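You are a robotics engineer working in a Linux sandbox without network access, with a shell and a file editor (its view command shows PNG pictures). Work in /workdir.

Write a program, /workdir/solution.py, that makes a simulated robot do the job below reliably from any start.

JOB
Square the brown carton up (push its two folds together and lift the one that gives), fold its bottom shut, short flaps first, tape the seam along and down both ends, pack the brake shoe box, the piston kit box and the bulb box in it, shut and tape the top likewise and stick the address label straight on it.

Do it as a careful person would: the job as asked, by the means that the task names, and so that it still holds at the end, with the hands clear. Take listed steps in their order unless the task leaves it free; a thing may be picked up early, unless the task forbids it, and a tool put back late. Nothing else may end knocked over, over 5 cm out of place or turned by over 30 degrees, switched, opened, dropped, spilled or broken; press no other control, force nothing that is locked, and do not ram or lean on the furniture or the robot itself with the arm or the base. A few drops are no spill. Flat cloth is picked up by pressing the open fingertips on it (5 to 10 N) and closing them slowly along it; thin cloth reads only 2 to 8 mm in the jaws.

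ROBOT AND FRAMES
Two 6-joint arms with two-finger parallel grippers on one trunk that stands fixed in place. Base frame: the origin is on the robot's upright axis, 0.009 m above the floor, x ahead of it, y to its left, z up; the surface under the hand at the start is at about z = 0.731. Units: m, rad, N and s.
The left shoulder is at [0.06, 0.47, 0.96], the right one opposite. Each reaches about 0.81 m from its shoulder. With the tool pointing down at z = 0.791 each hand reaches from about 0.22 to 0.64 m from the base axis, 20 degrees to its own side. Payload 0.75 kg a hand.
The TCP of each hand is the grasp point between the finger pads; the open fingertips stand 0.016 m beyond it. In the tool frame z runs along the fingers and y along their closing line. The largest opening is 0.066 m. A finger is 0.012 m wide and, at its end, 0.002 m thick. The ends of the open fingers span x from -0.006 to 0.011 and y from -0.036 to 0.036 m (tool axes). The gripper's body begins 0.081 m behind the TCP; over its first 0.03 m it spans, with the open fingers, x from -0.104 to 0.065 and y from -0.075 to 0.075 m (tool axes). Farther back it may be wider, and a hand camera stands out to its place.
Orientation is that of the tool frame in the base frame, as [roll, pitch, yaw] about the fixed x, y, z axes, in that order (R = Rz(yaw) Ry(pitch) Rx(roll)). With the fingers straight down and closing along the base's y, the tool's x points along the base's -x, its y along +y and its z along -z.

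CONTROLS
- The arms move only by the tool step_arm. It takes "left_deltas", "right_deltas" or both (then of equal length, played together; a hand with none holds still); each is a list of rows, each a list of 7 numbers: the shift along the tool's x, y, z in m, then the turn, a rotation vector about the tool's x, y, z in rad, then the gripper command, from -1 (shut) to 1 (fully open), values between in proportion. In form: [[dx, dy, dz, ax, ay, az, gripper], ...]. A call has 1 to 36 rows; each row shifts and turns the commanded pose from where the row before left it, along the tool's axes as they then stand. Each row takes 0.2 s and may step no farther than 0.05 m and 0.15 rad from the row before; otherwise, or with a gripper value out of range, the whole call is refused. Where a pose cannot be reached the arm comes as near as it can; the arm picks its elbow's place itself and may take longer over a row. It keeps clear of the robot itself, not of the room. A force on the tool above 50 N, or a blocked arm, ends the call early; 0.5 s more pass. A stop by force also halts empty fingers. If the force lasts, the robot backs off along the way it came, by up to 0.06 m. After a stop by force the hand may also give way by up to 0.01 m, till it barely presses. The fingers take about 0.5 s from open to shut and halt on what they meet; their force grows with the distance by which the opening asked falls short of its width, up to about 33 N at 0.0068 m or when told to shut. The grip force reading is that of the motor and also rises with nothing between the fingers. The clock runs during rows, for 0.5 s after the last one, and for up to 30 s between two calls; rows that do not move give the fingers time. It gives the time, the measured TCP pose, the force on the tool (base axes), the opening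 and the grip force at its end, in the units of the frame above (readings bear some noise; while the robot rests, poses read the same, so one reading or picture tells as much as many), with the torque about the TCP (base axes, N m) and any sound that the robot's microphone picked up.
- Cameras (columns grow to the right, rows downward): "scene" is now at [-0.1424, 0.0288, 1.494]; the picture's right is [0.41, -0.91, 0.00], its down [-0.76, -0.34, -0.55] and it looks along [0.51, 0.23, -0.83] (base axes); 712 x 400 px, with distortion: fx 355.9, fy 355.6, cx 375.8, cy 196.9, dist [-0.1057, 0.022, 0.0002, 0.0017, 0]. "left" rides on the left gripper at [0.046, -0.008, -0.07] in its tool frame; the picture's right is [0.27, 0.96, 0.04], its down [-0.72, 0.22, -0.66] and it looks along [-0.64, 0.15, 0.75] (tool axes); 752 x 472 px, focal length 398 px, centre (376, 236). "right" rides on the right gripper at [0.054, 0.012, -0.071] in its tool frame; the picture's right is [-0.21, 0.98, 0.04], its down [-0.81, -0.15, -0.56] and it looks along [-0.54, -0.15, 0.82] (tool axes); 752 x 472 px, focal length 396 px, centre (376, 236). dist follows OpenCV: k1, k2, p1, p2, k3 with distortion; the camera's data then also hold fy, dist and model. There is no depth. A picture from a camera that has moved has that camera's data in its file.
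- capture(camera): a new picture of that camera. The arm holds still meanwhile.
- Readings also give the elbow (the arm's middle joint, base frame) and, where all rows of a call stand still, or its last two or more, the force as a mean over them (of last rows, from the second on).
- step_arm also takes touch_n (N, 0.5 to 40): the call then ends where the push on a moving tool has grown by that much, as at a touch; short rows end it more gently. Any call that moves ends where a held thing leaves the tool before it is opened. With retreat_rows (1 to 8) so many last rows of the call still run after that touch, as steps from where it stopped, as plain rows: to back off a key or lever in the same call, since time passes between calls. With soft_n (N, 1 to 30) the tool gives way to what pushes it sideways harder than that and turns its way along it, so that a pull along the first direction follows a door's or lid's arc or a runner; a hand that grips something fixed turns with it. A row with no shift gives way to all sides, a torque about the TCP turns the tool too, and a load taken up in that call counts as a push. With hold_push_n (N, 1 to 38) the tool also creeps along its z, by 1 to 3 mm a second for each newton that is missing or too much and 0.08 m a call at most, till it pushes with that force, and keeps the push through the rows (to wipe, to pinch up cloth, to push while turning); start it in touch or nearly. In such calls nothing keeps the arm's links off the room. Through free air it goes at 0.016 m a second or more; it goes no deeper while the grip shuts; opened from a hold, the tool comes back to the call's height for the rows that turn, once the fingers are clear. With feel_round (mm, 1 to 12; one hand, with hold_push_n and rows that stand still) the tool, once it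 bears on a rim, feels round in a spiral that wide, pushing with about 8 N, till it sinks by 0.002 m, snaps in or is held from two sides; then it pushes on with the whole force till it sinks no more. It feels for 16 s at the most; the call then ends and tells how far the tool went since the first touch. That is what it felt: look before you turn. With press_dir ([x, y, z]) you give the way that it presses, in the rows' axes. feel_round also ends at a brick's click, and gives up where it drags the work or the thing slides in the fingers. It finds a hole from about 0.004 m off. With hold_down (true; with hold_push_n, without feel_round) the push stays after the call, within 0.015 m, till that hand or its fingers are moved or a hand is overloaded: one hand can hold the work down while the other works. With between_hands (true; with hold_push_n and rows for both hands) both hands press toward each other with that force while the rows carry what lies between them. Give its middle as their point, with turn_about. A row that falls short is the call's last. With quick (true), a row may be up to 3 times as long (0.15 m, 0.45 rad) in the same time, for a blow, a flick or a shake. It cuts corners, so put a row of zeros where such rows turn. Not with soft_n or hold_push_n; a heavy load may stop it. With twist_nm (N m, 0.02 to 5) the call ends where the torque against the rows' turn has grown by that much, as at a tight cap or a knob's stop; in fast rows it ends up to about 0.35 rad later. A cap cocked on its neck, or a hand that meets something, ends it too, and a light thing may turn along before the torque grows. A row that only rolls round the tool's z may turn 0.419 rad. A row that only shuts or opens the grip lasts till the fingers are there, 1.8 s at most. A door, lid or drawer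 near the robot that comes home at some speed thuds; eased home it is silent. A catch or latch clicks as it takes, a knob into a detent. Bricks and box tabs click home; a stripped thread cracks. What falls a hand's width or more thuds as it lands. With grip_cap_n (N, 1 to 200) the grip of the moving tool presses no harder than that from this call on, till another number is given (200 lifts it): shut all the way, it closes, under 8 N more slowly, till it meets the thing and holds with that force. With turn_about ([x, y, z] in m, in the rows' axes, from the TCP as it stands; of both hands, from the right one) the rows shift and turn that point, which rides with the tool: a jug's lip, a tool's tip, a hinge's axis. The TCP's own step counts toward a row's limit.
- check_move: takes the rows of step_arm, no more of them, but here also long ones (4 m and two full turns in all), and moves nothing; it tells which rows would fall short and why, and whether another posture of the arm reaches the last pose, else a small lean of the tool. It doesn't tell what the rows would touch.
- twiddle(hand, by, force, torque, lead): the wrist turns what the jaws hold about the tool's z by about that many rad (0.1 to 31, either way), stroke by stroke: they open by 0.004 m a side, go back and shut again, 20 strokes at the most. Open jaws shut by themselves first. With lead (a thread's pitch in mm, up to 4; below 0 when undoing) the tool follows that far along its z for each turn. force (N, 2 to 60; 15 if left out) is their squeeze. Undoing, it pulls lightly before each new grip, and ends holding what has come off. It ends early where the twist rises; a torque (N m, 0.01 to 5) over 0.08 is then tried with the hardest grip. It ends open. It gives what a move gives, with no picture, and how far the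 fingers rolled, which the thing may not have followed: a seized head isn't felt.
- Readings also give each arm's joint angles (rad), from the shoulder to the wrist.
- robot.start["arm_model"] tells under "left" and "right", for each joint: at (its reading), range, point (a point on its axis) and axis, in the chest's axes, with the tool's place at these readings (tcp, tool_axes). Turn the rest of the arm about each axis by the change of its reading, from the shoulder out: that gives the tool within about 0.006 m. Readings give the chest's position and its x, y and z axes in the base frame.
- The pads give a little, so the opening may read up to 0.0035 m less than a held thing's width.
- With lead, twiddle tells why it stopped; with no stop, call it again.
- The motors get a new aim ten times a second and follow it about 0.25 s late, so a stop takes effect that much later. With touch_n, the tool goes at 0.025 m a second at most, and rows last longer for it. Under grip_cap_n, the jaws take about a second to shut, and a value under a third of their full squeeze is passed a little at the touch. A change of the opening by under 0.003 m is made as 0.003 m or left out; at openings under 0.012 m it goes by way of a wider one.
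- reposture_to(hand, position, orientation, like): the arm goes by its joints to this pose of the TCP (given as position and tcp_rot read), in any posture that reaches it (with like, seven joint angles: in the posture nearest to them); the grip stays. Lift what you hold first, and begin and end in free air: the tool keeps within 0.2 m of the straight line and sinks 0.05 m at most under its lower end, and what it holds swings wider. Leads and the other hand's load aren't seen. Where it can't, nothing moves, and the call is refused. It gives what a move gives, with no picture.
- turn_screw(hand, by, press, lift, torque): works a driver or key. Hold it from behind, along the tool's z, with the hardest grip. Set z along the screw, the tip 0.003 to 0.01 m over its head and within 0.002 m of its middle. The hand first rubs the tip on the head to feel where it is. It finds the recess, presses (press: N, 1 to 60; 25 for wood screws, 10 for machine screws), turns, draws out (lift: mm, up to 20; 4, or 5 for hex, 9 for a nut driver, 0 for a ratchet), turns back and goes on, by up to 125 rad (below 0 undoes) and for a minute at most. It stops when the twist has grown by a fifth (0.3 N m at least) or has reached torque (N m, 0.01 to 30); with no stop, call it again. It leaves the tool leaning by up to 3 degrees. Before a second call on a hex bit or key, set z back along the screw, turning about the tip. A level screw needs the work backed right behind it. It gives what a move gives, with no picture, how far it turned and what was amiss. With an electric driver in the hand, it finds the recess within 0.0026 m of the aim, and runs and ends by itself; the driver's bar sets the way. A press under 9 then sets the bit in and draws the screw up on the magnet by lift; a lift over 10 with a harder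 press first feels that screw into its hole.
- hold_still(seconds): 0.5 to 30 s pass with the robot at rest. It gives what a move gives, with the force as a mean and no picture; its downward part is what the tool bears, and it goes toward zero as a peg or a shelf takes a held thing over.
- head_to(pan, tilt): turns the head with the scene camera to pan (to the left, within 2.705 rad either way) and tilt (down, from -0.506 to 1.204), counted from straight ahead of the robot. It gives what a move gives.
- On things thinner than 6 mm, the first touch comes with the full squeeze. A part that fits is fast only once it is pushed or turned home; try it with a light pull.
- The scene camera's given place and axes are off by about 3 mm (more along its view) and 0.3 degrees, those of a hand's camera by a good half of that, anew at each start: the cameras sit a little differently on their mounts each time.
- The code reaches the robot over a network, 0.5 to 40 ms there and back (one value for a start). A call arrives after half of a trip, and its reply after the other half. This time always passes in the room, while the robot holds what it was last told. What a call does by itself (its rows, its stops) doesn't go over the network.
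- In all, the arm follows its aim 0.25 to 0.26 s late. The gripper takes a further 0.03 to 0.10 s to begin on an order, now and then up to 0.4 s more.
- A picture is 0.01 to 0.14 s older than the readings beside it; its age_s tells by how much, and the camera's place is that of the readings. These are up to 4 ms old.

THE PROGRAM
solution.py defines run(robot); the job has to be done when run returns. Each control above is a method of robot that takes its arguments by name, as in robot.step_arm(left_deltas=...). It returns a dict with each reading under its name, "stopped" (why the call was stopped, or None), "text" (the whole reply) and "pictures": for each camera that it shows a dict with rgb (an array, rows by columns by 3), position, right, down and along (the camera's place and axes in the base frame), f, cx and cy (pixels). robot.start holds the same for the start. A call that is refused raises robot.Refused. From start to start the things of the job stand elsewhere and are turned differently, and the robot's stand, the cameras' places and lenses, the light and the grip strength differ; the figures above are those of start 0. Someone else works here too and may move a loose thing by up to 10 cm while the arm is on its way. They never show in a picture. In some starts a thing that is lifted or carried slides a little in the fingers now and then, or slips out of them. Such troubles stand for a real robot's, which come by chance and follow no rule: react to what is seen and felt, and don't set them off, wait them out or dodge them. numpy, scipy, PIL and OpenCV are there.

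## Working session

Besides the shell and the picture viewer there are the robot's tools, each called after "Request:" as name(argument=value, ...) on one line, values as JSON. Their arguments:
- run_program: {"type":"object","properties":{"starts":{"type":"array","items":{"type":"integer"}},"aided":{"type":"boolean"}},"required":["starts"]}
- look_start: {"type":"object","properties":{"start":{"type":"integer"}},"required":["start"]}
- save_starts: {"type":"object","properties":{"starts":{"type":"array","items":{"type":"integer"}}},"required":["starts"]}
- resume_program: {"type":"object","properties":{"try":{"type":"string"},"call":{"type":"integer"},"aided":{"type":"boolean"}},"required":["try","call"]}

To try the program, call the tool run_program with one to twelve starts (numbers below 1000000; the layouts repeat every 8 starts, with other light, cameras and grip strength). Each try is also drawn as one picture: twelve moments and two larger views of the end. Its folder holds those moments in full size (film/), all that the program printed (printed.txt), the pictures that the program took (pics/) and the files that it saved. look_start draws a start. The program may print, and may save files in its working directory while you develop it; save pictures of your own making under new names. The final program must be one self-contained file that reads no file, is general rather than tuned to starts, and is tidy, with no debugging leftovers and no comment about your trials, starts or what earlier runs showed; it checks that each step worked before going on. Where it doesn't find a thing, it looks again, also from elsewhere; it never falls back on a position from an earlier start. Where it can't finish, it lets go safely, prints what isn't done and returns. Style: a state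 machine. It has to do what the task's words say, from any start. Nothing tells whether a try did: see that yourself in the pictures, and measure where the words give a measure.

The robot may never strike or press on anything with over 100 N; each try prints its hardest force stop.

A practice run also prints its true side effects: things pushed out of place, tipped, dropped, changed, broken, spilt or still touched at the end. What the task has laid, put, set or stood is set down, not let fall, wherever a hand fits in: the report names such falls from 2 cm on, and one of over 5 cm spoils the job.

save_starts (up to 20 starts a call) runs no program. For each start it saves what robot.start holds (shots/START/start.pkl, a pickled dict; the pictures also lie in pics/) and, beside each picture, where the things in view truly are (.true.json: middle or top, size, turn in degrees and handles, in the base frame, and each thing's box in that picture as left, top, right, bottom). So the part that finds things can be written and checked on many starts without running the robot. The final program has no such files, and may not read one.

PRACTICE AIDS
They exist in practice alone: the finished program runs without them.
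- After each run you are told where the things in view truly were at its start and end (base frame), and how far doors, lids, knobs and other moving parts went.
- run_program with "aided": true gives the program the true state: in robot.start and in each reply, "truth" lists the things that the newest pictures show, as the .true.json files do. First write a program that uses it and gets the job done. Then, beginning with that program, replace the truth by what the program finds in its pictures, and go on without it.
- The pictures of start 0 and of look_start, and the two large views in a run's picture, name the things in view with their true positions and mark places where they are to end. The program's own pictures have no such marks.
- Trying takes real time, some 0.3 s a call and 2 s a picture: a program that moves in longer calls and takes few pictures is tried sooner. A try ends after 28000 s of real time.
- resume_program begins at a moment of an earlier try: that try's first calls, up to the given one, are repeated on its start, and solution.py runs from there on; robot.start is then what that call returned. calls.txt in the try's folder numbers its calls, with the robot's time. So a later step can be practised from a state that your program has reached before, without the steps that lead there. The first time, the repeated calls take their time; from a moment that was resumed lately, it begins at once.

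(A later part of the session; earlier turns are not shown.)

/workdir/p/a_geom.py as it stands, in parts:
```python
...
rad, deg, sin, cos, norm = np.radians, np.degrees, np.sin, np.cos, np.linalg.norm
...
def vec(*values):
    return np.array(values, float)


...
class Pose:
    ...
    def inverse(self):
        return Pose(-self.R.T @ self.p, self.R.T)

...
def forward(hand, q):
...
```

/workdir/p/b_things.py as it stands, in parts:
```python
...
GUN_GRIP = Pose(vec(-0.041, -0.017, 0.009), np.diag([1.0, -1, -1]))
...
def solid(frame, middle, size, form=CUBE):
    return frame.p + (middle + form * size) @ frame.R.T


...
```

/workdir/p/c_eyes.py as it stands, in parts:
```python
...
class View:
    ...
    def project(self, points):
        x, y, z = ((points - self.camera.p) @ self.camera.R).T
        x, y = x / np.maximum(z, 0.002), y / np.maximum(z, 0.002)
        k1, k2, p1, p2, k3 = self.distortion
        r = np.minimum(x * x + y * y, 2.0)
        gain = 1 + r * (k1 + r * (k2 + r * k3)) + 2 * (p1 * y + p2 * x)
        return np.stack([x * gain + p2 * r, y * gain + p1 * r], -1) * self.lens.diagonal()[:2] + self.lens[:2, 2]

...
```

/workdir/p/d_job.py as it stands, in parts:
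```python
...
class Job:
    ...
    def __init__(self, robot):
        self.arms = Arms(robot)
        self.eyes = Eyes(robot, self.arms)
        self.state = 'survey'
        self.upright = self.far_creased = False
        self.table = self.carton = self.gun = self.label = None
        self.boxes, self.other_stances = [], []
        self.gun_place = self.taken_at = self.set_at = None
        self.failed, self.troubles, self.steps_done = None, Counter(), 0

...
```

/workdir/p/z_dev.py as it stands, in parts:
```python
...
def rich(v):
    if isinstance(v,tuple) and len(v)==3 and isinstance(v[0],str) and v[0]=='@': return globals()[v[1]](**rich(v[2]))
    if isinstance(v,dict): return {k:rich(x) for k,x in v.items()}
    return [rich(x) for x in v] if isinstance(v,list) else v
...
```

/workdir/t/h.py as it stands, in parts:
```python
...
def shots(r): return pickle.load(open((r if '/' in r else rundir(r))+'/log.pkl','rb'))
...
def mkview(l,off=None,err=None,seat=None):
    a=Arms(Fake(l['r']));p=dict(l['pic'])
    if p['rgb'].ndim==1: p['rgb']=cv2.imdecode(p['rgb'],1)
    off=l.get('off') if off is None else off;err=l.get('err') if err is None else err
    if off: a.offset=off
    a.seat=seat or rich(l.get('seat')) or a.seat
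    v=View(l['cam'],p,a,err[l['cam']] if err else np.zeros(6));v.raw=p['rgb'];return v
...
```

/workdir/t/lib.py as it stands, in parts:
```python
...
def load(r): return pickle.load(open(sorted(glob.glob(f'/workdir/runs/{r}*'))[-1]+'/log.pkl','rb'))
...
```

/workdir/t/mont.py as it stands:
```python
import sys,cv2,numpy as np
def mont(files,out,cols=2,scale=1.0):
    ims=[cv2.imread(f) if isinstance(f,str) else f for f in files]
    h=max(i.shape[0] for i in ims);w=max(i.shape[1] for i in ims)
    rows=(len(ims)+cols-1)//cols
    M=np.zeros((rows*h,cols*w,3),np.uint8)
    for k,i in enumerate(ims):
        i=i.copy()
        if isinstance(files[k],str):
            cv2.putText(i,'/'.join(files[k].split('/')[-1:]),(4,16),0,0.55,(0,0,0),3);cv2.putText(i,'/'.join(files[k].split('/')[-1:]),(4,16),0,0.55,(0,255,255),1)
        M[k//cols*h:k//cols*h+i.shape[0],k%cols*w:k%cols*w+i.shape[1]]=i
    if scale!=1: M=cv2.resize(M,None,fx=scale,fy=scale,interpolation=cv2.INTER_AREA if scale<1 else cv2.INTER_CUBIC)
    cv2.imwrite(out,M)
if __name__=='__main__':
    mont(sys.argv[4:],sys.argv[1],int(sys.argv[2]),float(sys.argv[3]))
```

```bash
cd /workdir && ./LG 100_start25 36 42 200 | grep -v "confirm$\|roll"; ./LG 100_start24 15 17 200 | grep -v "confirm$"
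```

```text
== 36 fold_short
  [154] look carto(353,-41,807,-64) by(0,0,0) 87,0,3,5,1,85 0.93 | sq92
  [156] 30 l(314,27,930) lag(-2,0,-6) w0 r(382,-115,924) lag(-2,2,-1) w0 | sq92 tl17 tr26
  [157] 65 l(336,-7,912) lag(-6,4,-20) w0 r(371,-79,896) lag(0,-1,-4) w0 | sq92 tl44 tr60
  [158] 100 l(339,-14,857) lag(-3,3,-10) w0 r(369,-67,850) lag(2,-5,-2) w0 | sq92 tl89 tr97
  [159] 122 l(335,-8,825) lag(-3,4,-7) w0 r(371,-74,822) lag(3,-5,-3) w0 | sq92 tl111 tr121
  [160] 60 l(328,0,910) lag(0,-1,4) w0 r(370,-81,911) lag(3,-1,3) w0 | sq92 tl58 tr63
  [161] look carto(348,-31,807,-64) by(-6,10,0) 88,-2,69,5,65,85 0.95 | sq92 tl58 tr63
== 37 fold_far
  [162] look carto(348,-31,807,-64) by(0,0,0) 88,-2,74,5,65,84 0.95 | sq92 tl58 tr63
  [163] held l(368,86,914) lag(2,3,0) w3 r(350,-1,856) lag(6,-11,-10) w65 | sq92 tf2 tl87 tr81
  [164] 44 l(339,73,905) lag(-1,1,-7) w7 | sq90 tf28 tl91 tr83
== 38 fold_near
  [165] look carto(349,-33,807,-60) by(2,-2,4) 90,-1,89,68,88,85 0.97 l(322,64,876) lag(2,3,-5) w5 | sq90 tf66 tl88 tr88
  [166] near r(307,-45,879) lag(4,-9,-17) w0 | sq90 tb64 tf70 tl88 tr88 6
== 39 hold_flaps
  [167] look carto(364,-28,807,-58) by(15,5,3) 90,90,91,35,90,85 0.81 l(296,127,978) lag(1,1,-2) w30 | sq90 tb69 tf40 tl88 tr88
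  [168] pinned l(364,32,878) lag(-1,2,-8) w0 | sq90 tb71 tf83 tl89 tr89
  [169] open l(363,33,881) lag(-22,-12,-6) w50 | sq90 tb69 tf79 tl89 tr89
  [170] pressed l(363,32,881) lag(-28,-9,-24) w50 | sq90 tb75 tf78 tl89 tr89 4
== 40 take_gun
  [171] look tape (484,-346,778,40) by(11,6,0) 0 0.98 | sq90 tb76 tf78 tl89 tr89
   around r(461,-385,788) lag(0,-1,-2) w34 |
== 41 right_gun
  [173] look carto(353,-34,807,-51) by(-11,-6,7) 89,90,89,97,90,85 0.94 r(509,-345,1054) lag(1,1,5) w22 | sq90 tb76 tf78 tl89 droop49
  [174] beside r(433,-166,985) lag(1,3,11) w22 | sq90 tb76 tf78 tl89 droop49
  [175] righted r(435,-166,991) lag(0,3,6) w22 | sq90 tb76 tf78 tl89 droop1
== 42 tape
  [176] look carto(353,-34,807,-51) by(0,0,0) 89,90,88,104,90,85 0.94 r(625,-466,1244) lag(-5,0,14) w22 | sq90 tb76 tf78 tl89 droop1
  [178] hold l(343,90,871) lag(-5,5,-17) w0 r(438,-153,1037) lag(0,1,-10) w22 | sq90 tb37 tf79 tl89 tr89 droop-7
== 15 fold_near
  [71] look carto(411,-70,857,-71) by(0,0,0) 89,51,96,52,88,3 0.95 | sq90 bb52 bf52 bl87 br87
  [72] near r(371,-76,923) lag(-2,-5,-13) w0 | sq90 bb52 bf90 bl90 tf2 0
== 16 hold_flaps
  [73] look carto(417,-101,857,-70) by(6,-31,1) 90,90,90,50,90,2 0.86 | sq90 bb52 bf90 bl90 tf2
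  [74] pinned l(438,-41,930) lag(-7,0,-13) w0 | sq90 bb90 bf90 bl90 tf2
  [75] open l(414,-49,934) lag(-7,-1,-11) w52 | sq90 bb90 bf90 bl90
  [76] pressed l(418,-44,933) lag(-18,-4,-32) w52 | sq90 bb83 bf90 bl90 6
== 17 take_gun
  [77] look tape (406,-463,760,-70) by(0,-7,-1) 0 0.93 | sq90 bb85 bf89 bl90 br90 tb-3 tf7
   around r(376,-427,768) lag(0,0,1) w34 |
```

```bash
cd /workdir && python3 t/v.py -r 100_start25 -i=159,163,164,166,168,170 -c 270,110,260,200 -s 1.8 -n 3
```

```text
(no output)
```

View /workdir/t/a.png

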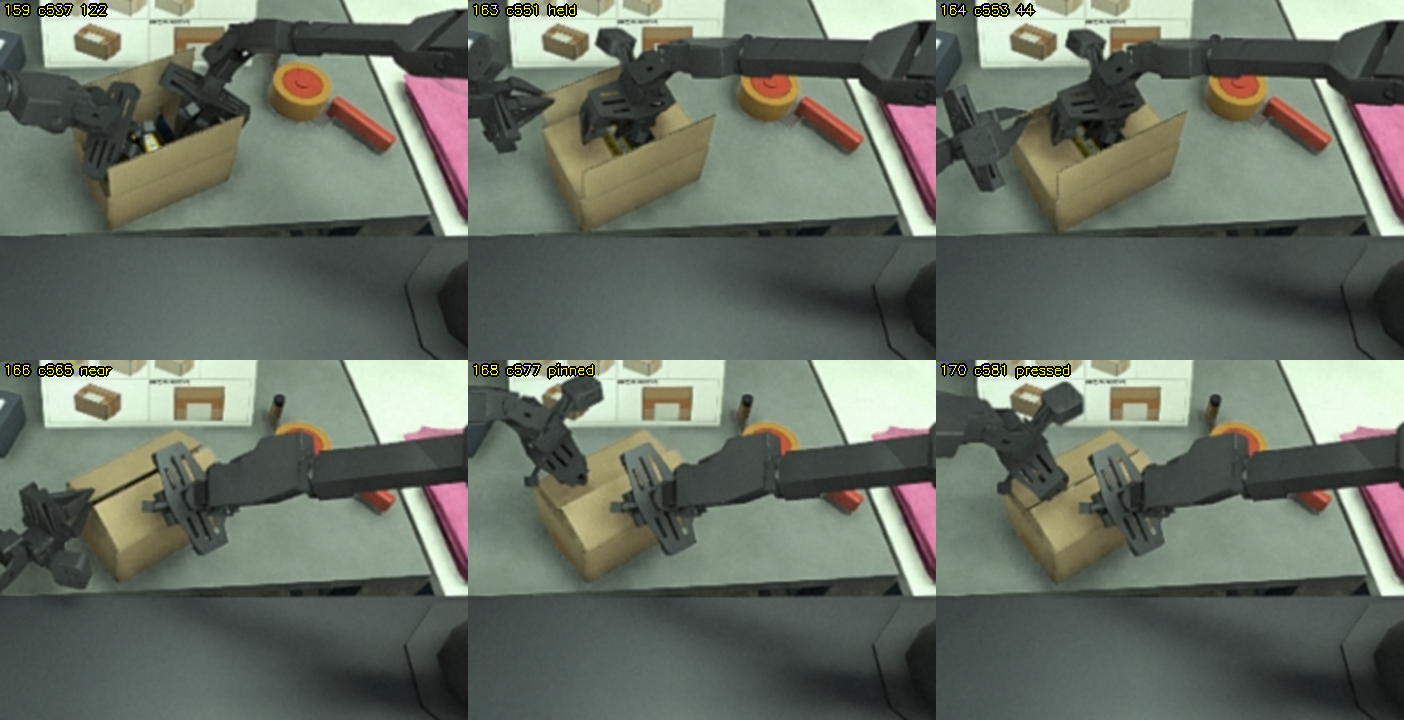

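```bash
cd /workdir && python3 t/v.py -r 100_start25 -i=67,68,93,94 -c 250,50,260,200 -s 2.6 -n 2 && grep -h -A4 "  roll" runs/0{87,88,89,90,91,92,93,94,95}_start*/log.txt | grep -E "roll|tape " | sed -E 's/.* (-105,12.*)-166.*/\1/; s/^  tape ([0-9]+,){8,}.*/top/' | tr '\n' ' ' | sed 's/-105,12/\n&/g' | cut -c1-230
```

```text
-105,12>4,-1,0r -130,10>-2,-1,-8 -130,-15>1,0,0 -126,-16>5,0,-3r -126,-36>5,1,2 -126,-54>6,0,1r -126,-53>5,-1,-2s -152,-50>4,-2,-9  == 12 check_tape call 209 t=410 top 
-105,12>4,-1,-1r -130,10>-3,-3,-10 -130,-15>0,0,1 -126,-16>1,0,-5r -126,-36>1,1,2 -126,-54>1,0,0r -126,-53>0,0,-6s -152,-50>0,-2,-12  == 12 check_tape call 207 t=414 top 
-105,12>1,1,5 -130,10>-3,-2,-3 -130,-15>0,0,6 -126,-16>3,0,3 -126,-36>6,1,5 -126,-54>10,1,4! -126,-53>8,3,6! -152,-50>6,1,-2  == 12 check_tape call 206 t=408 top 
-105,12>2,-2,3r -130,10>-4,-2,-5 -130,-15>-1,0,4 -126,-16>5,2,2r -126,-36>8,0,3r -126,-54>10,1,2 -126,-53>8,0,2 -152,-50>7,-3,-7  == 12 check_tape call 211 t=414 top 
-105,12>1,-1,2r -130,10>-3,-4,-7 -130,-15>-1,1,3 -126,-16>4,0,0r -126,-36>7,0,2r -126,-54>9,0,2 -126,-53>5,0,2! -152,-50>6,-2,-4!  == 13 check_tape call 225 t=425 top 
-105,12>3,-2,2r -130,10>-3,-2,-6 -130,-15>-2,0,2 -126,-16>-1,-1,0r -126,-36>-1,1,3 -126,-54>-1,0,4r -126,-53>-1,0,-1s -152,-50>-2,-1,-4  == 13 check_tape call 227 t=443 top 
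-105,12>4,0,8r -130,10>-3,-2,0 -130,-15>-1,1,10 -126,-16>-4,0,2r -126,-36>-3,-1,8 -126,-54>-3,0,7r -126,-53>-4,-1,4s -152,-50>-2,-1,-1  == 13 check_tape call 221 t=429 top 
-105,12>4,-1,7r -130,10>-3,-3,-2 -130,-15>-2,0,7 -126,-16>0,0,5r -126,-36>0,0,9r -126,-54>0,0,8r -126,-53>0,-1,3s -152,-50>-2,-1,0  == 13 check_tape call 227 t=444 top 
-105,12>1,-2,1r -130,10>-3,-3,-8 -130,-15>-1,0,3 -126,-16>3,1,-2r -126,-36>3,0,3 -126,-54>3,1,3r -126,-53>2,0,-1s -152,-50>3,-1,-7  == 13 check_tape call 224 t=432 top 
-105,12>-5,-4,-9r -130,10>-2,-2,-17 -130,-15>0,0,-8 -126,-16>7,1,-14r -126,-36>7,1,-5 -126,-54>7,-1,-8rsr -126,-53>6,-1,-12r -152,-50>8,-3,-17  == 32 check_tape call 492 t=927 top 
-105,12>1,-1,-5r -130,10>-2,-3,-13 -130,-15>-2,1,-4 -126,-16>4,2,-4r -126,-36>5,1,-3r -126,-54>5,0,-4rsr -126,-53>5,-1,-7s -152,-50>5,-2,-14  == 41 check_tape call 585 t=1102 top 
-105,12>0,-2,-3s -130,10>-2,-2,-11 -130,-15>-1,-1,-3 -126,-16>3,-1,-7r -126,-36>5,1,-3 -126,-54>5,0,-2r -126,-53>5,0,-5s -152,-50>7,-1,-13  == 50 check_tape call 678 t=1277 top 
-105,12>-3,0,1 -130,10>-2,-3,-7 -130,-15>0,-1,0 -126,-16>2,0,0 -126,-36>4,1,1 -126,-54>8,2,-1! -126,-53>0,-2,-3! -152,-50>0,-2,-4  == 13 check_tape call 230 t=441 top 
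-105,12>-4,-2,1 -130,10>-2,-3,-7 -130,-15>-2,1,1 -126,-16>4,2,-4 -126,-36>6,1,0 -126,-54>12,1,-7 -126,-53>2,1,3 -152,-50>5,-1,-6  == 31 check_tape call 427 t=828 top 
```

View /workdir/t/a.png

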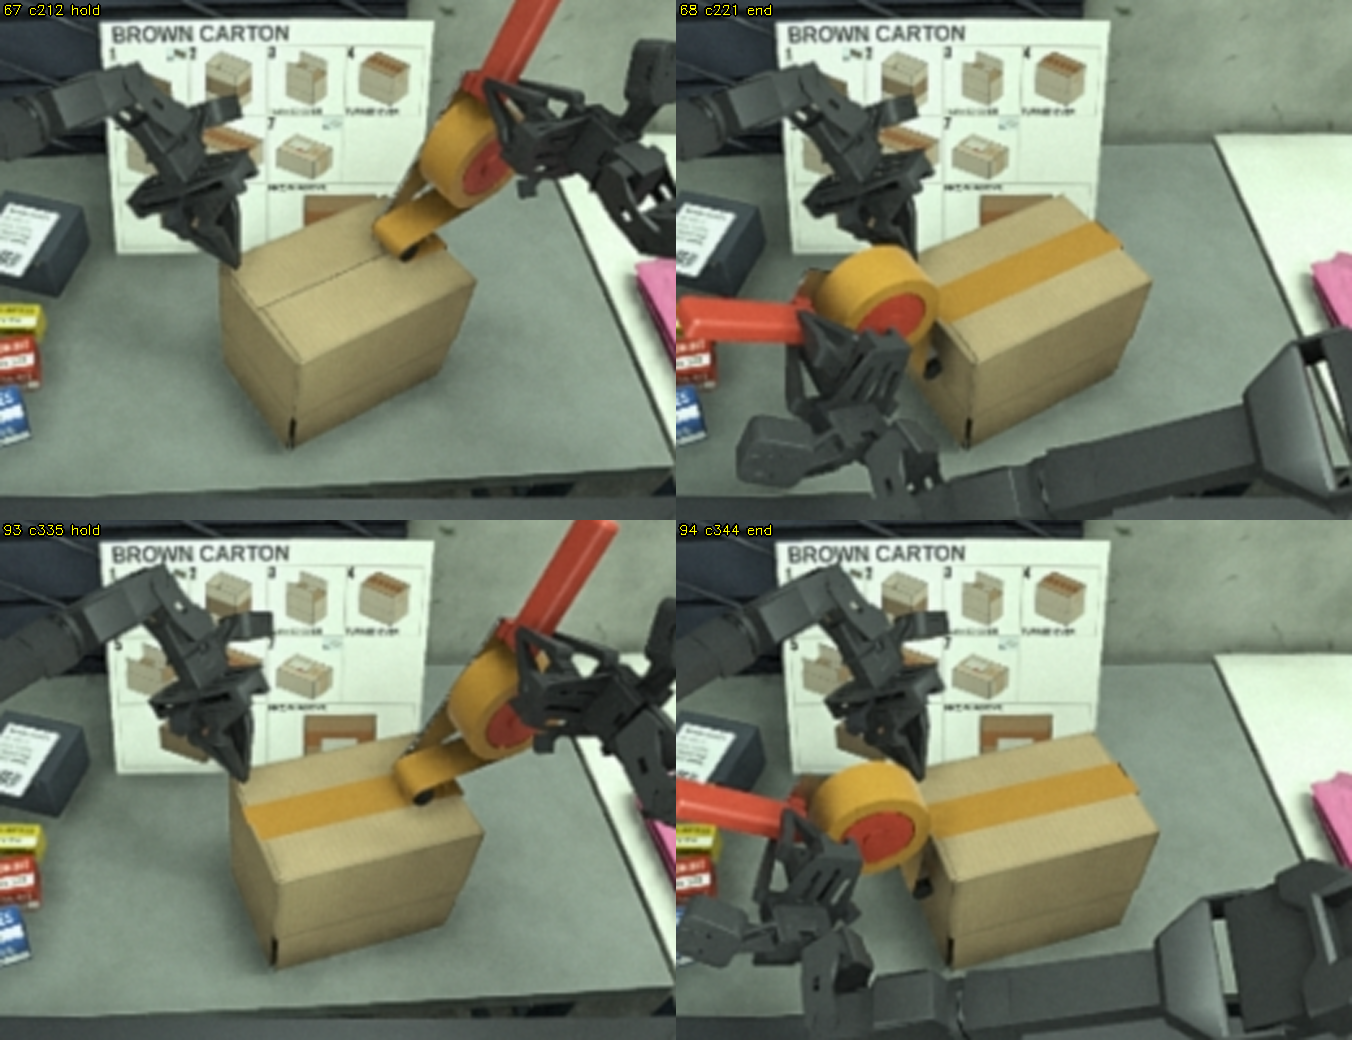

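```bash
cd /workdir && export OPENBLAS_NUM_THREADS=1; cat t/gw.py | head -30; cat > t/w2.py <<'E'
exec(open('/workdir/t/h.py').read())
for f in sorted(glob.glob('/workdir/runs/*/saves.pkl')):
    r=f.split('/')[3]
    if int(r[:3])<int(sys.argv[1]): continue
    S,T=pickle.load(open(f,'rb'));segs=[];last=None
    for n,st,a,rep in T:
        if st=='tape':
            if last!='tape': segs.append([])
            segs[-1].append(rep)
        last=st
    for s in segs:
        if len(s)<22: continue
        print(r,'grip %.0f'%s[-8]['right_gripper_force'],'w',' '.join('%.1f%s'%(1000*x['right_gripper_width']-20,''.join(w[0] for l in x['text'].split('\n') if l.startswith('heard') for w in l[7:].split())) for x in s[-14:]),'| first',' '.join('%.1f%s'%(1000*x['right_gripper_width']-20,''.join(w[0] for l in x['text'].split('\n') if l.startswith('heard') for w in l[7:].split())) for x in s[1:9]))
E
python3 t/w2.py 87
```

```text
exec(open('/workdir/t/h.py').read())
for r in sorted(sum((glob.glob(f'/workdir/runs/{a}*') for a in sys.argv[1:]),[])):
    T={}
    for i,s in enumerate(shots(r)):
        now={t['name']:t for t in s['truth'] or []};T.update(now)
        if s['tag'] in('ready','hold','end','try') and 'red tape gun' in now:
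            g=now['red tape gun'];j=rich(s['job']);c=j['carton'];w=level(rad(T['brown carton']['yaw']+90))
            mid=vec(*T['brown carton inside']['top']);C,H=vec(*g['centre']),vec(*g['handles'][0])
            P=rich(s['seat'])['right']@forward('right',np.delete(s['r']['right_joint angles'],2)+s['off']['right'])@GUN_GRIP.inverse()
            print(r[-11:],i,s['tag'],'true h,c,roller',I_(vec((H-mid)@w,(C-mid)@w,(C+(C-H)*1.45-mid)@w)*1000),'think',I_(vec(*[(P.at(*x)-c.p)@c.R[:,1] for x in((-.088,-.017,0),(0,0,0),GUN_ROLLER)])*1000),'carton',I_([(mid-c.p)@w*1000]),'c uz err',I_(((C-mid)-(P.p-c.p))@c.R[:,[0,2]]*1000),{k:g[k] for k in('yaw','tilt')},round(deg(heading(c.R[:,0]))))

088_start16 grip 33 w 1.6 1.6rr 1.6rr 1.6r 1.6 1.6 1.6r 1.6 1.6r 1.8s 1.8 1.8 1.8 1.8 | first 1.6 1.6 1.6 1.6r 1.6r 1.6r 1.6 1.6
088_start17 grip 31 w 1.7 1.7rr 1.7rr 1.7r 1.7 1.7 1.7r 1.7 1.7r 1.7s 1.7 1.7 1.7 1.7 | first 1.7 1.7 1.7 1.7r 1.7r 1.7r 1.7r 1.7
088_start18 grip 33 w 1.8 1.8 1.8 1.8 1.8 1.8 1.9 2.2 2.7 3.0 2.4 1.8 1.8 1.8 | first 1.8 1.8 1.8 1.8 1.9 2.2 2.6 2.6
088_start19 grip 31 w 1.6 1.6rr 1.6rr 1.6r 1.6 1.6 1.6r 2.0r 2.0 2.4 2.4 2.4s 1.6 1.6 | first 1.6 1.6 1.6 1.6r 1.6r 1.6r 1.6 1.6
090_start20 grip 30 w 1.8 1.8rr 1.8rr 1.8r 1.8 1.8 2.0r 2.1r 2.5 2.7 2.7 2.3s 1.8 1.8 | first 1.8 1.8 1.8 1.8r 2.0r 2.3r 1.8 1.8
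090_start21 grip 33 w 1.8 1.8rr 1.8rr 1.8r 1.8 1.8 1.8r 1.8 1.8r 1.8s 1.8 1.8 1.8 1.8 | first 1.8 1.8 1.8 1.8r 1.8r 1.8r 1.8r 1.8
090_start22 grip 30 w 1.8 1.8rr 1.8rr 1.8r 1.8 1.8 1.8r 1.8 1.8r 1.8s 1.8 1.8 1.8 1.8 | first 1.8 1.8 1.8 1.8r 1.8r 1.8r 1.8 1.8
093_start21 grip 33 w 1.8 1.8rr 1.8rr 1.8r 1.8 1.8 1.8r 1.8r 1.8r 1.8s 1.8 1.8 1.8 1.8 | first 1.8 1.8 1.8 1.8r 1.8r 1.8 1.8r 1.8
093_start24 grip 33 w 2.0 1.7rr 1.7rr 1.7r 1.7 1.7 1.7r 1.7 1.7r 1.7s 1.7 1.7 1.7 1.7 | first 1.7 1.7 1.7 1.7r 1.7r 1.7 1.7r 1.7
093_start24 grip 33 w 1.7 1.7rr 1.7rr 1.7r 1.7 1.7 1.7r 1.7 1.7rsr 2.0r 2.0 2.0s 2.0 2.0 | first 1.7 1.7 1.7 1.7 2.0 2.0 2.4 2.4
093_start24 grip 33 w 1.7 1.7rr 1.7rr 1.7r 1.7 1.7 1.7r 1.7r 1.7rsr 1.7s 1.7 1.7 1.7 1.7 | first 1.7 1.7 1.7 1.7 1.7 2.0 2.0 2.4
093_start24 grip 33 w 1.7 1.7rr 1.7 1.7s 1.7 1.7 1.7r 1.7 1.7r 2.0s 2.0 2.0 1.7 1.7 | first 1.7 1.7 1.7 2.0 2.0 2.0 2.4 2.4
093_start25 grip 33 w 1.7 1.7 1.7 1.7 1.7 1.7 2.3 2.3 2.9 2.9 2.0 1.7 1.7 1.7 | first 1.7 1.7 1.7 1.7 1.7 2.3 2.6 2.9
093_start25 grip 33 w 1.7 1.7 1.7 1.7 1.7 1.7 2.0 2.3 2.6 2.6 1.7 1.7 1.7 1.7 | first 1.7 1.7 1.7 1.7 2.0 2.6 2.9 3.2
100_start24 grip 33 w 1.7 3.6 3.6 2.4 2.0 2.8 2.4 2.4 3.2 6.6 7.7 1.7 1.7 1.7 | first 1.7 1.7 1.7 1.7 2.0 2.0 2.0 2.0
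100_start25 grip 34 w 1.7 1.7rr 1.7rr 1.7r 1.7 1.7 2.0 2.6 2.9 2.9 1.7 1.7 1.7s 1.7 | first 1.7 1.7r 2.3r 2.6 1.7r 1.7 1.7r 1.7r
100_start25 grip 33 w 1.7 1.7rr 1.7rr 1.7r 1.7 2.3 2.6r 2.6 3.2 3.2 1.7 1.7 1.7s 1.7 | first 1.7 1.7r 2.0 2.0 1.7r 1.7 1.7 1.7r
```

```bash
cd /workdir && export OPENBLAS_NUM_THREADS=1; cat t/f1.py; python3 - <<'E'
exec(open('/workdir/t/h.py').read())
for r in ['088_start16','088_start17','088_start18','088_start19','090_start20','090_start21','090_start22','093_start21','093_start24','093_start25','100_start25']:
    S=shots('/workdir/runs/'+r);print(r,[(i,s['tag']) for i,s in enumerate(S) if s['cam']=='right' and s['tag'] not in('survey','check_tape')])
E
```

```text
# f1.py run:i ...  draw found fits
exec(open('/workdir/t/h.py').read())
ims=[]
for x in sys.argv[1:]:
    r,ii=x.split(':');L=shots(r)
    for i in ii.split(','):
        l=L[int(i)];v=mkview(l);f=rich(l['found'])
        ims.append(draw(v,f,crop=(200,160) if 'carton' in f.name else (100,80),s=2 if 'carton' in f.name else 4) if l['cam']=='scene' else draw(v,f,crop=(500,400),s=.8))
grid(ims,3)
088_start16 [(48, 'look tape gun'), (49, 'look tape gun'), (51, 'ready')]
088_start17 [(50, 'look tape gun'), (51, 'look tape gun'), (53, 'ready')]
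088_start18 [(48, 'look tape gun'), (49, 'look tape gun'), (51, 'ready')]
088_start19 [(50, 'look tape gun'), (51, 'look tape gun'), (53, 'ready')]
090_start20 [(55, 'look tape gun'), (57, 'beside'), (58, 'righted'), (60, 'ready')]
090_start21 [(55, 'look tape gun'), (57, 'beside'), (58, 'righted'), (60, 'ready')]
090_start22 [(53, 'look tape gun'), (55, 'beside'), (56, 'righted'), (58, 'ready')]
093_start21 [(55, 'look tape gun'), (57, 'beside'), (58, 'righted'), (60, 'ready')]
093_start24 [(54, 'look tape gun'), (56, 'beside'), (57, 'righted'), (59, 'ready'), (132, 'look tape gun'), (134, 'beside'), (135, 'righted'), (137, 'ready'), (153, 'look tape gun'), (155, 'beside'), (156, 'righted'), (158, 'ready'), (174, 'look tape gun'), (176, 'beside'), (177, 'righted'), (179, 'ready')]
093_start25 [(57, 'look tape gun'), (59, 'beside'), (60, 'righted'), (62, 'ready'), (83, 'look tape gun'), (85, 'beside'), (86, 'righted'), (102, 'look tape gun'), (104, 'beside'), (105, 'righted'), (107, 'ready')]
100_start25 [(61, 'look tape gun'), (63, 'beside'), (64, 'righted'), (87, 'look tape gun'), (89, 'beside'), (90, 'righted'), (172, 'look tape gun'), (174, 'beside'), (175, 'righted')]
```

```bash
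cd /workdir && export OPENBLAS_NUM_THREADS=1; python3 - <<'E'
exec(open('/workdir/t/h.py').read())
ims=[]
for r,i in [('090_start21',58),('090_start22',56),('093_start24',57),('090_start20',58),('093_start25',60),('100_start25',64)]:
    s=shots('/workdir/runs/'+r)[i];im=cv2.imdecode(s['pic']['rgb'],1) if s['pic']['rgb'].ndim==1 else s['pic']['rgb']
    im=np.uint8(255*(im[0:400,150:600]/255.)**0.6).copy();cv2.putText(im,r,(5,20),0,.6,(255,255,0),2);ims.append(im)
cv2.imwrite('/workdir/t/a.png',np.vstack([np.hstack(ims[:3]),np.hstack(ims[3:])])[...,::-1])
E
```

```text
(no output)
```

View /workdir/t/a.png

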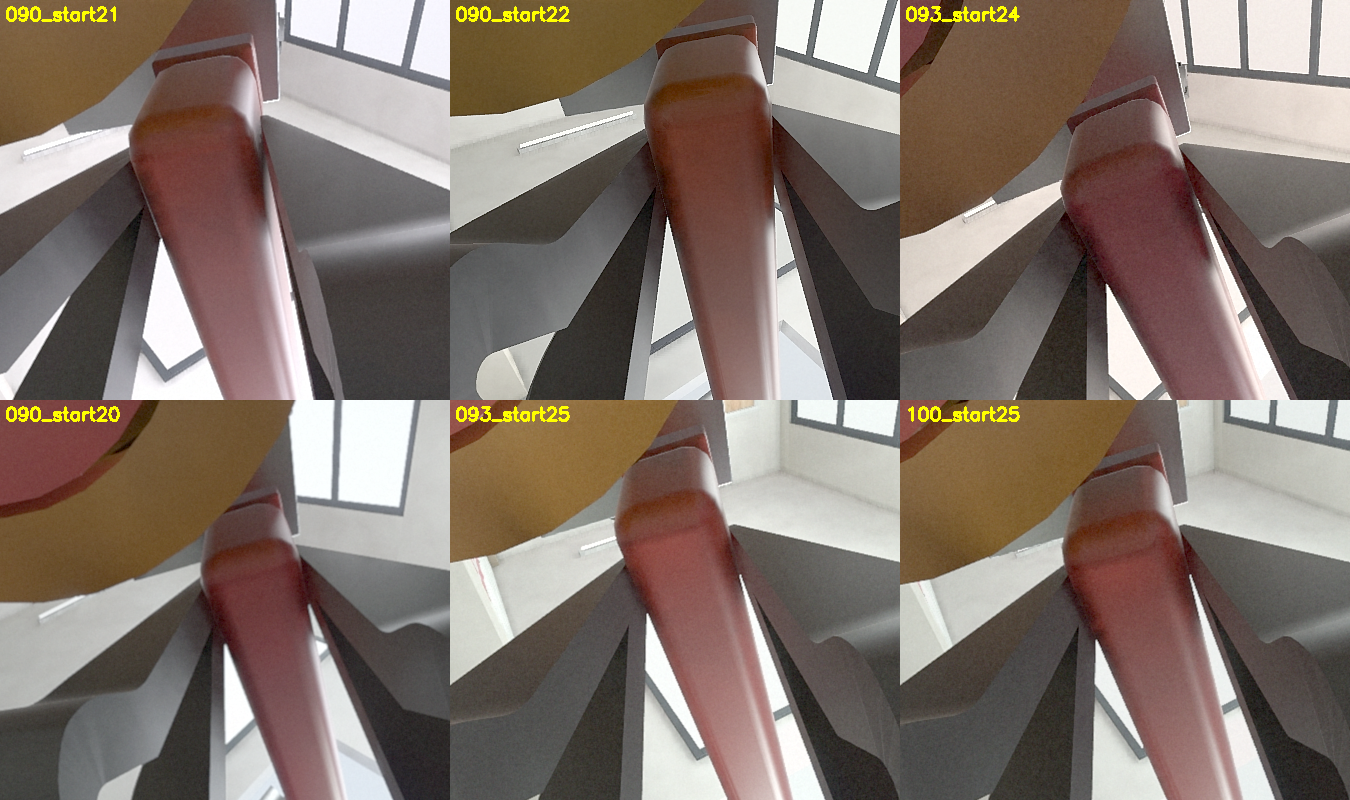

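```bash
cd /workdir && export OPENBLAS_NUM_THREADS=1; cat > t/gd.py <<'E'
exec(open('/workdir/t/h.py').read())
for r in sorted(sum((glob.glob(f'/workdir/runs/{a}*') for a in sys.argv[1:]),[])):
    out=[];off=np.zeros(3)
    for i,s in enumerate(shots(r)):
        now={t['name']:t for t in s['truth'] or []};g=now.get('red tape gun');j=rich(s['job'])
        if not g or s['cam']!='scene': continue
        C,H=vec(*g['centre']),vec(*g['handles'][0])
        if s['tag']=='look tape gun' and j.get('gun_place') is None: f=rich(s['found']);off=C-f.p;h0=f.R.T@(H-C);out.append('\n  ')
        elif j.get('gun_place') is not None and s['r']['right_gripper_width']<0.03:
            P=rich(s['seat'])['right']@forward('right',np.delete(s['r']['right_joint angles'],2)+s['off']['right'])@GUN_GRIP.inverse()
            c,h=P.R.T@(C-off-P.p),P.R.T@(H-off-P.p)-h0;k=0.041/-h0[0];e=c+(h-c)*k
            out.append(f"{s['tag'][:6]} x{e[0]*1000:.0f} z{e[2]*1000:.0f} d{deg(np.arctan2((h+h0-c)[2],-(h+h0-c)[0])):.0f} |")
    print(r[-11:],' '.join(out).replace('\n   \n','\n')[:620])
E
python3 t/gd.py 090_start2[012] 093_start2[145] 100_start2[0345]
```

```text
090_start20 
   look c x2 z2 d3 | look c x1 z0 d1 | hold x2 z4 d0 | end x3 z9 d1 |
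090_start21 
   look c x1 z-0 d-0 | look c x3 z-1 d-0 | hold x3 z-1 d2 | end x3 z-3 d2 |
090_start22 
   look c x7 z1 d-0 | look c x7 z5 d-0 | hold x6 z1 d-0 | end x6 z2 d-0 |
093_start21 
   look c x2 z0 d-0 | look c x7 z-1 d-1 | hold x7 z0 d-1 | end x6 z-0 d-1 |
093_start24 
   look c x1 z2 d0 | look c x3 z4 d0 | hold x4 z7 d0 | end x1 z4 d-1 | look c x2 z0 d-0 | look c x4 z3 d-0 | hold x5 z8 d-1 | end x2 z4 d-2 | 
   look c x5 z0 d0 | look c x3 z7 d-0 | hold x4 z4 d-2 | end x5 z0 d-2 | 
   look c x7 z0 d32 | look c x7 z6 d1 | hold x7 z4 d-3 | end x7 z-0 d-3 |
093_start25 
   look c x5 z1 d54 | look c x2 z-12 d-2 | hold x3 z-12 d7 | end x6 z-3 d8 | look c x5 z1 d51 | look c x2 z-1 d4 | TROUBL x2 z-1 d4 | look c x3 z2 d52 | look c x1 z-3 d1 | hold x3 z-2 d12 | end x6 z6 d15 |
100_start20 
   look c x5 z2 d6 | look c x3 z2 d2 | look t x4 z3 d2 | TROUBL x4 z3 d2 | 
   look c x5 z2 d6 | look c x3 z3 d2 | look t x4 z3 d1 | TROUBL x4 z3 d1 |
100_start23 
   look c x6 z0 d-0 | look c x6 z0 d1 | look t x7 z2 d1 | TROUBL x7 z2 d1 | look c x5 z1 d0 | look c x4 z1 d0 | look t x2 z3 d1 | TROUBL x3 z2 d1 |
100_start24 
   look c x2 z1 d0 | look c x6 z8 d0 | look t x5 z8 d0 | TROUBL x5 z8 d0 | look c x1 z1 d0 | look c x4 z8 d-0 | look t x3 z8 d0 | hold x3 z7 d-2 | end x3 z4 d11 | look c x1 z1 d-0 | look c x4 z7 d0 | look t x5 z8 d-0 | hold x4 z7 d1 | TROUBL x6 z5 d-11 |
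100_start25 
   look c x2 z1 d50 | look c x-0 z-6 d0 | look t x0 z-5 d-1 | hold x2 z-2 d-1 | end x5 z6 d-0 | look c x3 z0 d51 | look c x1 z-6 d1 | look t x2 z-5 d0 | hold x2 z-2 d-1 | end x9 z7 d2 | look c x3 z1 d49 | look c x-2 z-5 d1 | look t x0 z-3 d-0 | hold x1 z-0 d-7 | TROUBL x2 z5 d-7 |
```

```bash
cd /workdir && export OPENBLAS_NUM_THREADS=1; python3 - <<'E'
exec(open('/workdir/t/h.py').read())
ims=[]
for r,i in [('088_start16',48),('088_start19',50)]:
    s=shots('/workdir/runs/'+r)[i];v=mkview(s);g=rich(s['found'])
    for z in (0.026,-0.026):
        xs,ys=np.meshgrid(np.arange(0.05,0.17,0.00025),np.arange(0.03,-0.08,-0.00025))
        px=v.project(solid(g,0,1,np.c_[xs.ravel(),ys.ravel(),np.full(xs.size,z)])).reshape(*xs.shape,2).astype(np.float32)
        im=np.uint8(255*(cv2.remap(v.rgb,px[...,0],px[...,1],cv2.INTER_CUBIC).clip(0,255)/255)**0.7)
        for x in np.arange(0.06,0.17,0.02):
            for y in np.arange(-0.06,0.03,0.02): cv2.circle(im,(int((x-0.05)*4000),int((0.03-y)*4000)),1,(255,0,255),-1)
        cv2.circle(im,(int(0.091*4000),320),50,(0,255,0),1);ims.append(im)
cv2.imwrite('/workdir/t/a.png',np.vstack([np.hstack(ims[:2]),np.hstack(ims[2:])])[...,::-1])
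E
```

```text
(no output)
```

View /workdir/t/a.png

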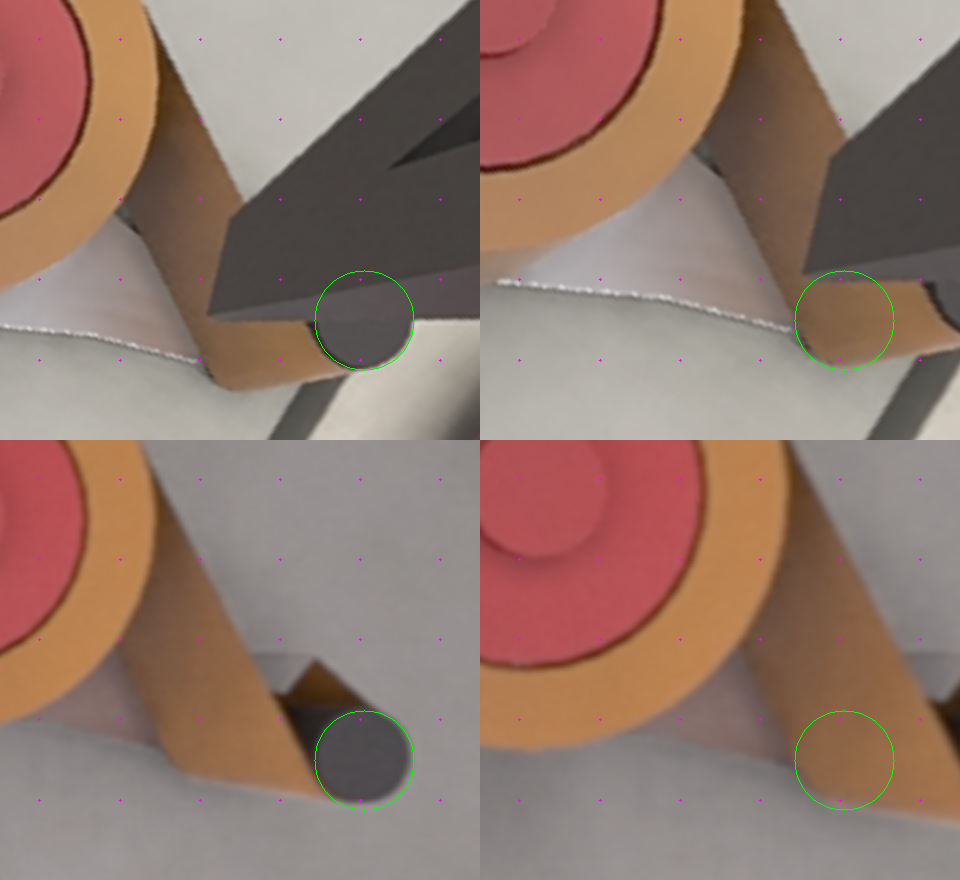

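```bash
cd /workdir && export OPENBLAS_NUM_THREADS=1; python3 t/gw.py 100_start25 090_start20 088_start19 093_start24 | cut -c1-150; cat > t/w3.py <<'E'
exec(open('/workdir/t/h.py').read())
for f in sorted(sum((glob.glob(f'/workdir/runs/{a}*/saves.pkl') for a in sys.argv[1:]),[])):
    r=f.split('/')[3]
    S,T=pickle.load(open(f,'rb'));segs=[];last=None
    C=[rich(pickle.loads(s[2])[0])['carton'] for s in S if s[0]=='tape']
    for n,st,a,rep in T:
        if st=='tape':
            if last!='tape': segs.append([])
            segs[-1].append(rep)
        last=st
    for s,c in zip(segs,C):
        if len(s)<22: continue
        g=lambda x:'%.1f%s'%(c.R[:,0]@x['right_force'],''.join(w[0] for l in x['text'].split('\n') if l.startswith('heard') for w in l[7:].split()))
        print(r,'Fu 2nd',*map(g,s[-10:-2]),'| first',*map(g,s[1:9]))
E
python3 t/w3.py 088 090 093 100
```

```text
088_start19 53 ready true h,c,roller 1,-1,-4 think 3,1,-2 carton -10 c uz err -6,-49 {'yaw': 122.0, 'tilt': 89} -61
088_start19 54 hold true h,c,roller -5,-5,-4 think -1,-1,-2 carton -7 c uz err -7,-50 {'yaw': 119.0, 'tilt': 90} -61
088_start19 55 end true h,c,roller 1,1,-1 think 2,1,1 carton -6 c uz err -4,-52 {'yaw': -61.0, 'tilt': 90} -61
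090_start20 60 ready true h,c,roller 0,-1,-2 think 1,-1,-3 carton 2 c uz err -5,-45 {'yaw': 124.0, 'tilt': 89} -57
090_start20 61 hold true h,c,roller -4,-4,-4 think -1,-1,-2 carton 2 c uz err -2,-47 {'yaw': 122.0, 'tilt': 90} -57
090_start20 62 end true h,c,roller -3,-4,-5 think 2,1,0 carton 4 c uz err -2,-51 {'yaw': -57.0, 'tilt': 90} -57
093_start24 59 ready true h,c,roller 0,-1,-3 think 2,0,-2 carton 1 c uz err -3,-49 {'yaw': 118.0, 'tilt': 89} -63
093_start24 60 hold true h,c,roller -6,-6,-6 think 0,0,-1 carton 4 c uz err -4,-48 {'yaw': 117.0, 'tilt': 90} -63
093_start24 61 end true h,c,roller -11,-11,-10 think 0,0,1 carton 4 c uz err -3,-47 {'yaw': -63.0, 'tilt': 90} -63
093_start24 137 ready true h,c,roller -4,-12,-23 think 1,-1,-4 carton 3 c uz err -5,49 {'yaw': 127.0, 'tilt': 86} -61
093_start24 138 hold true h,c,roller -7,-9,-13 think 0,0,-1 carton 3 c uz err -5,48 {'yaw': 125.0, 'tilt': 88} -61
093_start24 139 end true h,c,roller -1,-6,-12 think 0,0,-1 carton 3 c uz err -3,51 {'yaw': -64.0, 'tilt': 89} -61
093_start24 158 ready true h,c,roller -5,-11,-21 think 1,-1,-3 carton 3 c uz err -2,47 {'yaw': 127.0, 'tilt': 86} -61
093_start24 159 hold true h,c,roller -6,-9,-14 think 0,0,0 carton 3 c uz err -3,48 {'yaw': 126.0, 'tilt': 88} -61
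093_start24 160 end true h,c,roller 0,-5,-11 think 1,0,0 carton 3 c uz err -1,50 {'yaw': -64.0, 'tilt': 89} -61
093_start24 179 ready true h,c,roller -4,-11,-22 think 2,0,-3 carton 3 c uz err -4,46 {'yaw': 128.0, 'tilt': 86} -61
093_start24 180 hold true h,c,roller -5,-10,-15 think 0,0,0 carton 3 c uz err -4,46 {'yaw': 127.0, 'tilt': 88} -61
093_start24 181 end true h,c,roller 2,-4,-13 think 1,1,0 carton 3 c uz err 2,49 {'yaw': -65.0, 'tilt': 89} -61
100_start25 67 hold true h,c,roller 2,4,8 think -2,2,9 carton 3 c uz err -5,-46 {'yaw': 116.0, 'tilt': 91} -60
100_start25 68 end true h,c,roller -7,-3,3 think -1,3,9 carton 3 c uz err 1,-53 {'yaw': -58.0, 'tilt': 91} -60
100_start25 93 hold true h,c,roller 2,2,2 think -1,1,4 carton 4 c uz err -4,-47 {'yaw': 108.0, 'tilt': 90} -73
100_start25 94 end true h,c,roller -11,-6,1 think 2,3,5 carton 4 c uz err 3,-56 {'yaw': -70.0, 'tilt': 91} -73
100_start25 178 hold true h,c,roller -2,-12,-26 think -2,0,2 carton 4 c uz err -1,49 {'yaw': 155.0, 'tilt': 84} -51
088_start16 Fu 2nd 12.6 11.7 -16.4r -6.5 -6.9r -15.7s -8.3 -0.9 | first -1.1 -0.5 0.5 11.4r 5.1r 6.0r 1.9 3.7
088_start17 Fu 2nd 12.6 13.0 -17.7r -7.2 -13.7r -13.0s -8.8 -1.1 | first 3.0 1.3 0.5 11.7r 5.2r 4.4r 1.4r 3.6
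088_start18 Fu 2nd 10.8 10.0 -13.5 -6.5 -4.5 -12.3 -9.8 -0.1 | first 5.6 5.1 1.0 10.5 5.6 11.0 4.2 5.4
088_start19 Fu 2nd 12.6 7.0 -10.5r -6.9r -14.2 -15.1 -10.7 -2.5s | first 3.5 3.3 -0.4 9.3r 5.0r 4.7r 1.5 2.2
090_start20 Fu 2nd 8.7 9.3 -13.5r -5.4r -5.6 -13.3 -8.9 -1.9s | first 6.1 4.1 0.0 10.0r 4.9r 4.7r 2.2 4.3
090_start21 Fu 2nd 13.7 12.7 -18.0r -6.0 -7.5r -15.5s -11.4 -0.8 | first 3.0 3.6 0.9 8.7r 3.9r 7.0r 2.7r 4.6
090_start22 Fu 2nd 12.4 9.7 -19.7r 0.2 -14.9r -17.3s -12.9 -2.5 | first 2.5 3.1 -0.1 10.1r 4.7r 5.9r 1.2 1.5
093_start21 Fu 2nd 12.7 13.3 -17.4r -7.6r -8.6r -16.5s -12.6 -1.0 | first 2.8 3.3 1.1 8.7r 4.5r 6.9 0.8r 2.5
093_start24 Fu 2nd 15.2 14.1 -9.9r -4.5 -16.7r -17.9s -11.7 -0.1 | first 3.8 2.6 0.2 9.6r 5.5r 5.0 1.9r 1.2
093_start24 Fu 2nd 12.5 14.2 -17.1r -0.3 -6.2rsr -16.1r -10.8 -1.9s | first 5.0 3.3 -4.2 11.0 5.6 8.4 5.8 7.4
093_start24 Fu 2nd 12.3 13.0 -15.5r 7.7r -6.3rsr -14.9s -11.5 -0.7 | first 4.8 3.2 -3.6 11.1 4.7 9.7 7.8 8.1
093_start24 Fu 2nd 13.1 13.6 -6.0r 3.4 -7.6r -14.7s -11.6 -0.7 | first 3.7 2.4 -3.1 10.7 6.2 9.2 7.2 8.6
093_start25 Fu 2nd 12.1 12.0 -13.1 -5.5 -6.8 -19.7 -12.9 -1.5 | first 5.2 5.0 1.3 10.4 9.2 9.5 2.2 4.6
093_start25 Fu 2nd 16.2 18.1 -11.4 -7.7 -20.2 -18.6 -12.2 -0.4 | first 2.0 0.8 -0.2 8.3 6.8 7.0 3.5 3.5
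100_start24 Fu 2nd 22.0 24.7 -16.7 -14.2 -22.8 -13.8 -9.5 -0.9 | first 1.8 8.5 10.4 6.3 3.5 5.6 1.4 3.2
100_start25 Fu 2nd 10.6 5.9 -12.6 -4.0 -6.1 -13.5 -5.2 -1.5 | first 0.7 10.5r 3.9r 4.8 2.3r 4.1 4.1r 1.6r
100_start25 Fu 2nd 15.5 15.3 -19.6r -6.6 -19.8 -18.1 -12.1 -1.0 | first -0.7 6.3r 5.4 4.2 1.4r 0.5 4.0 5.3r
```

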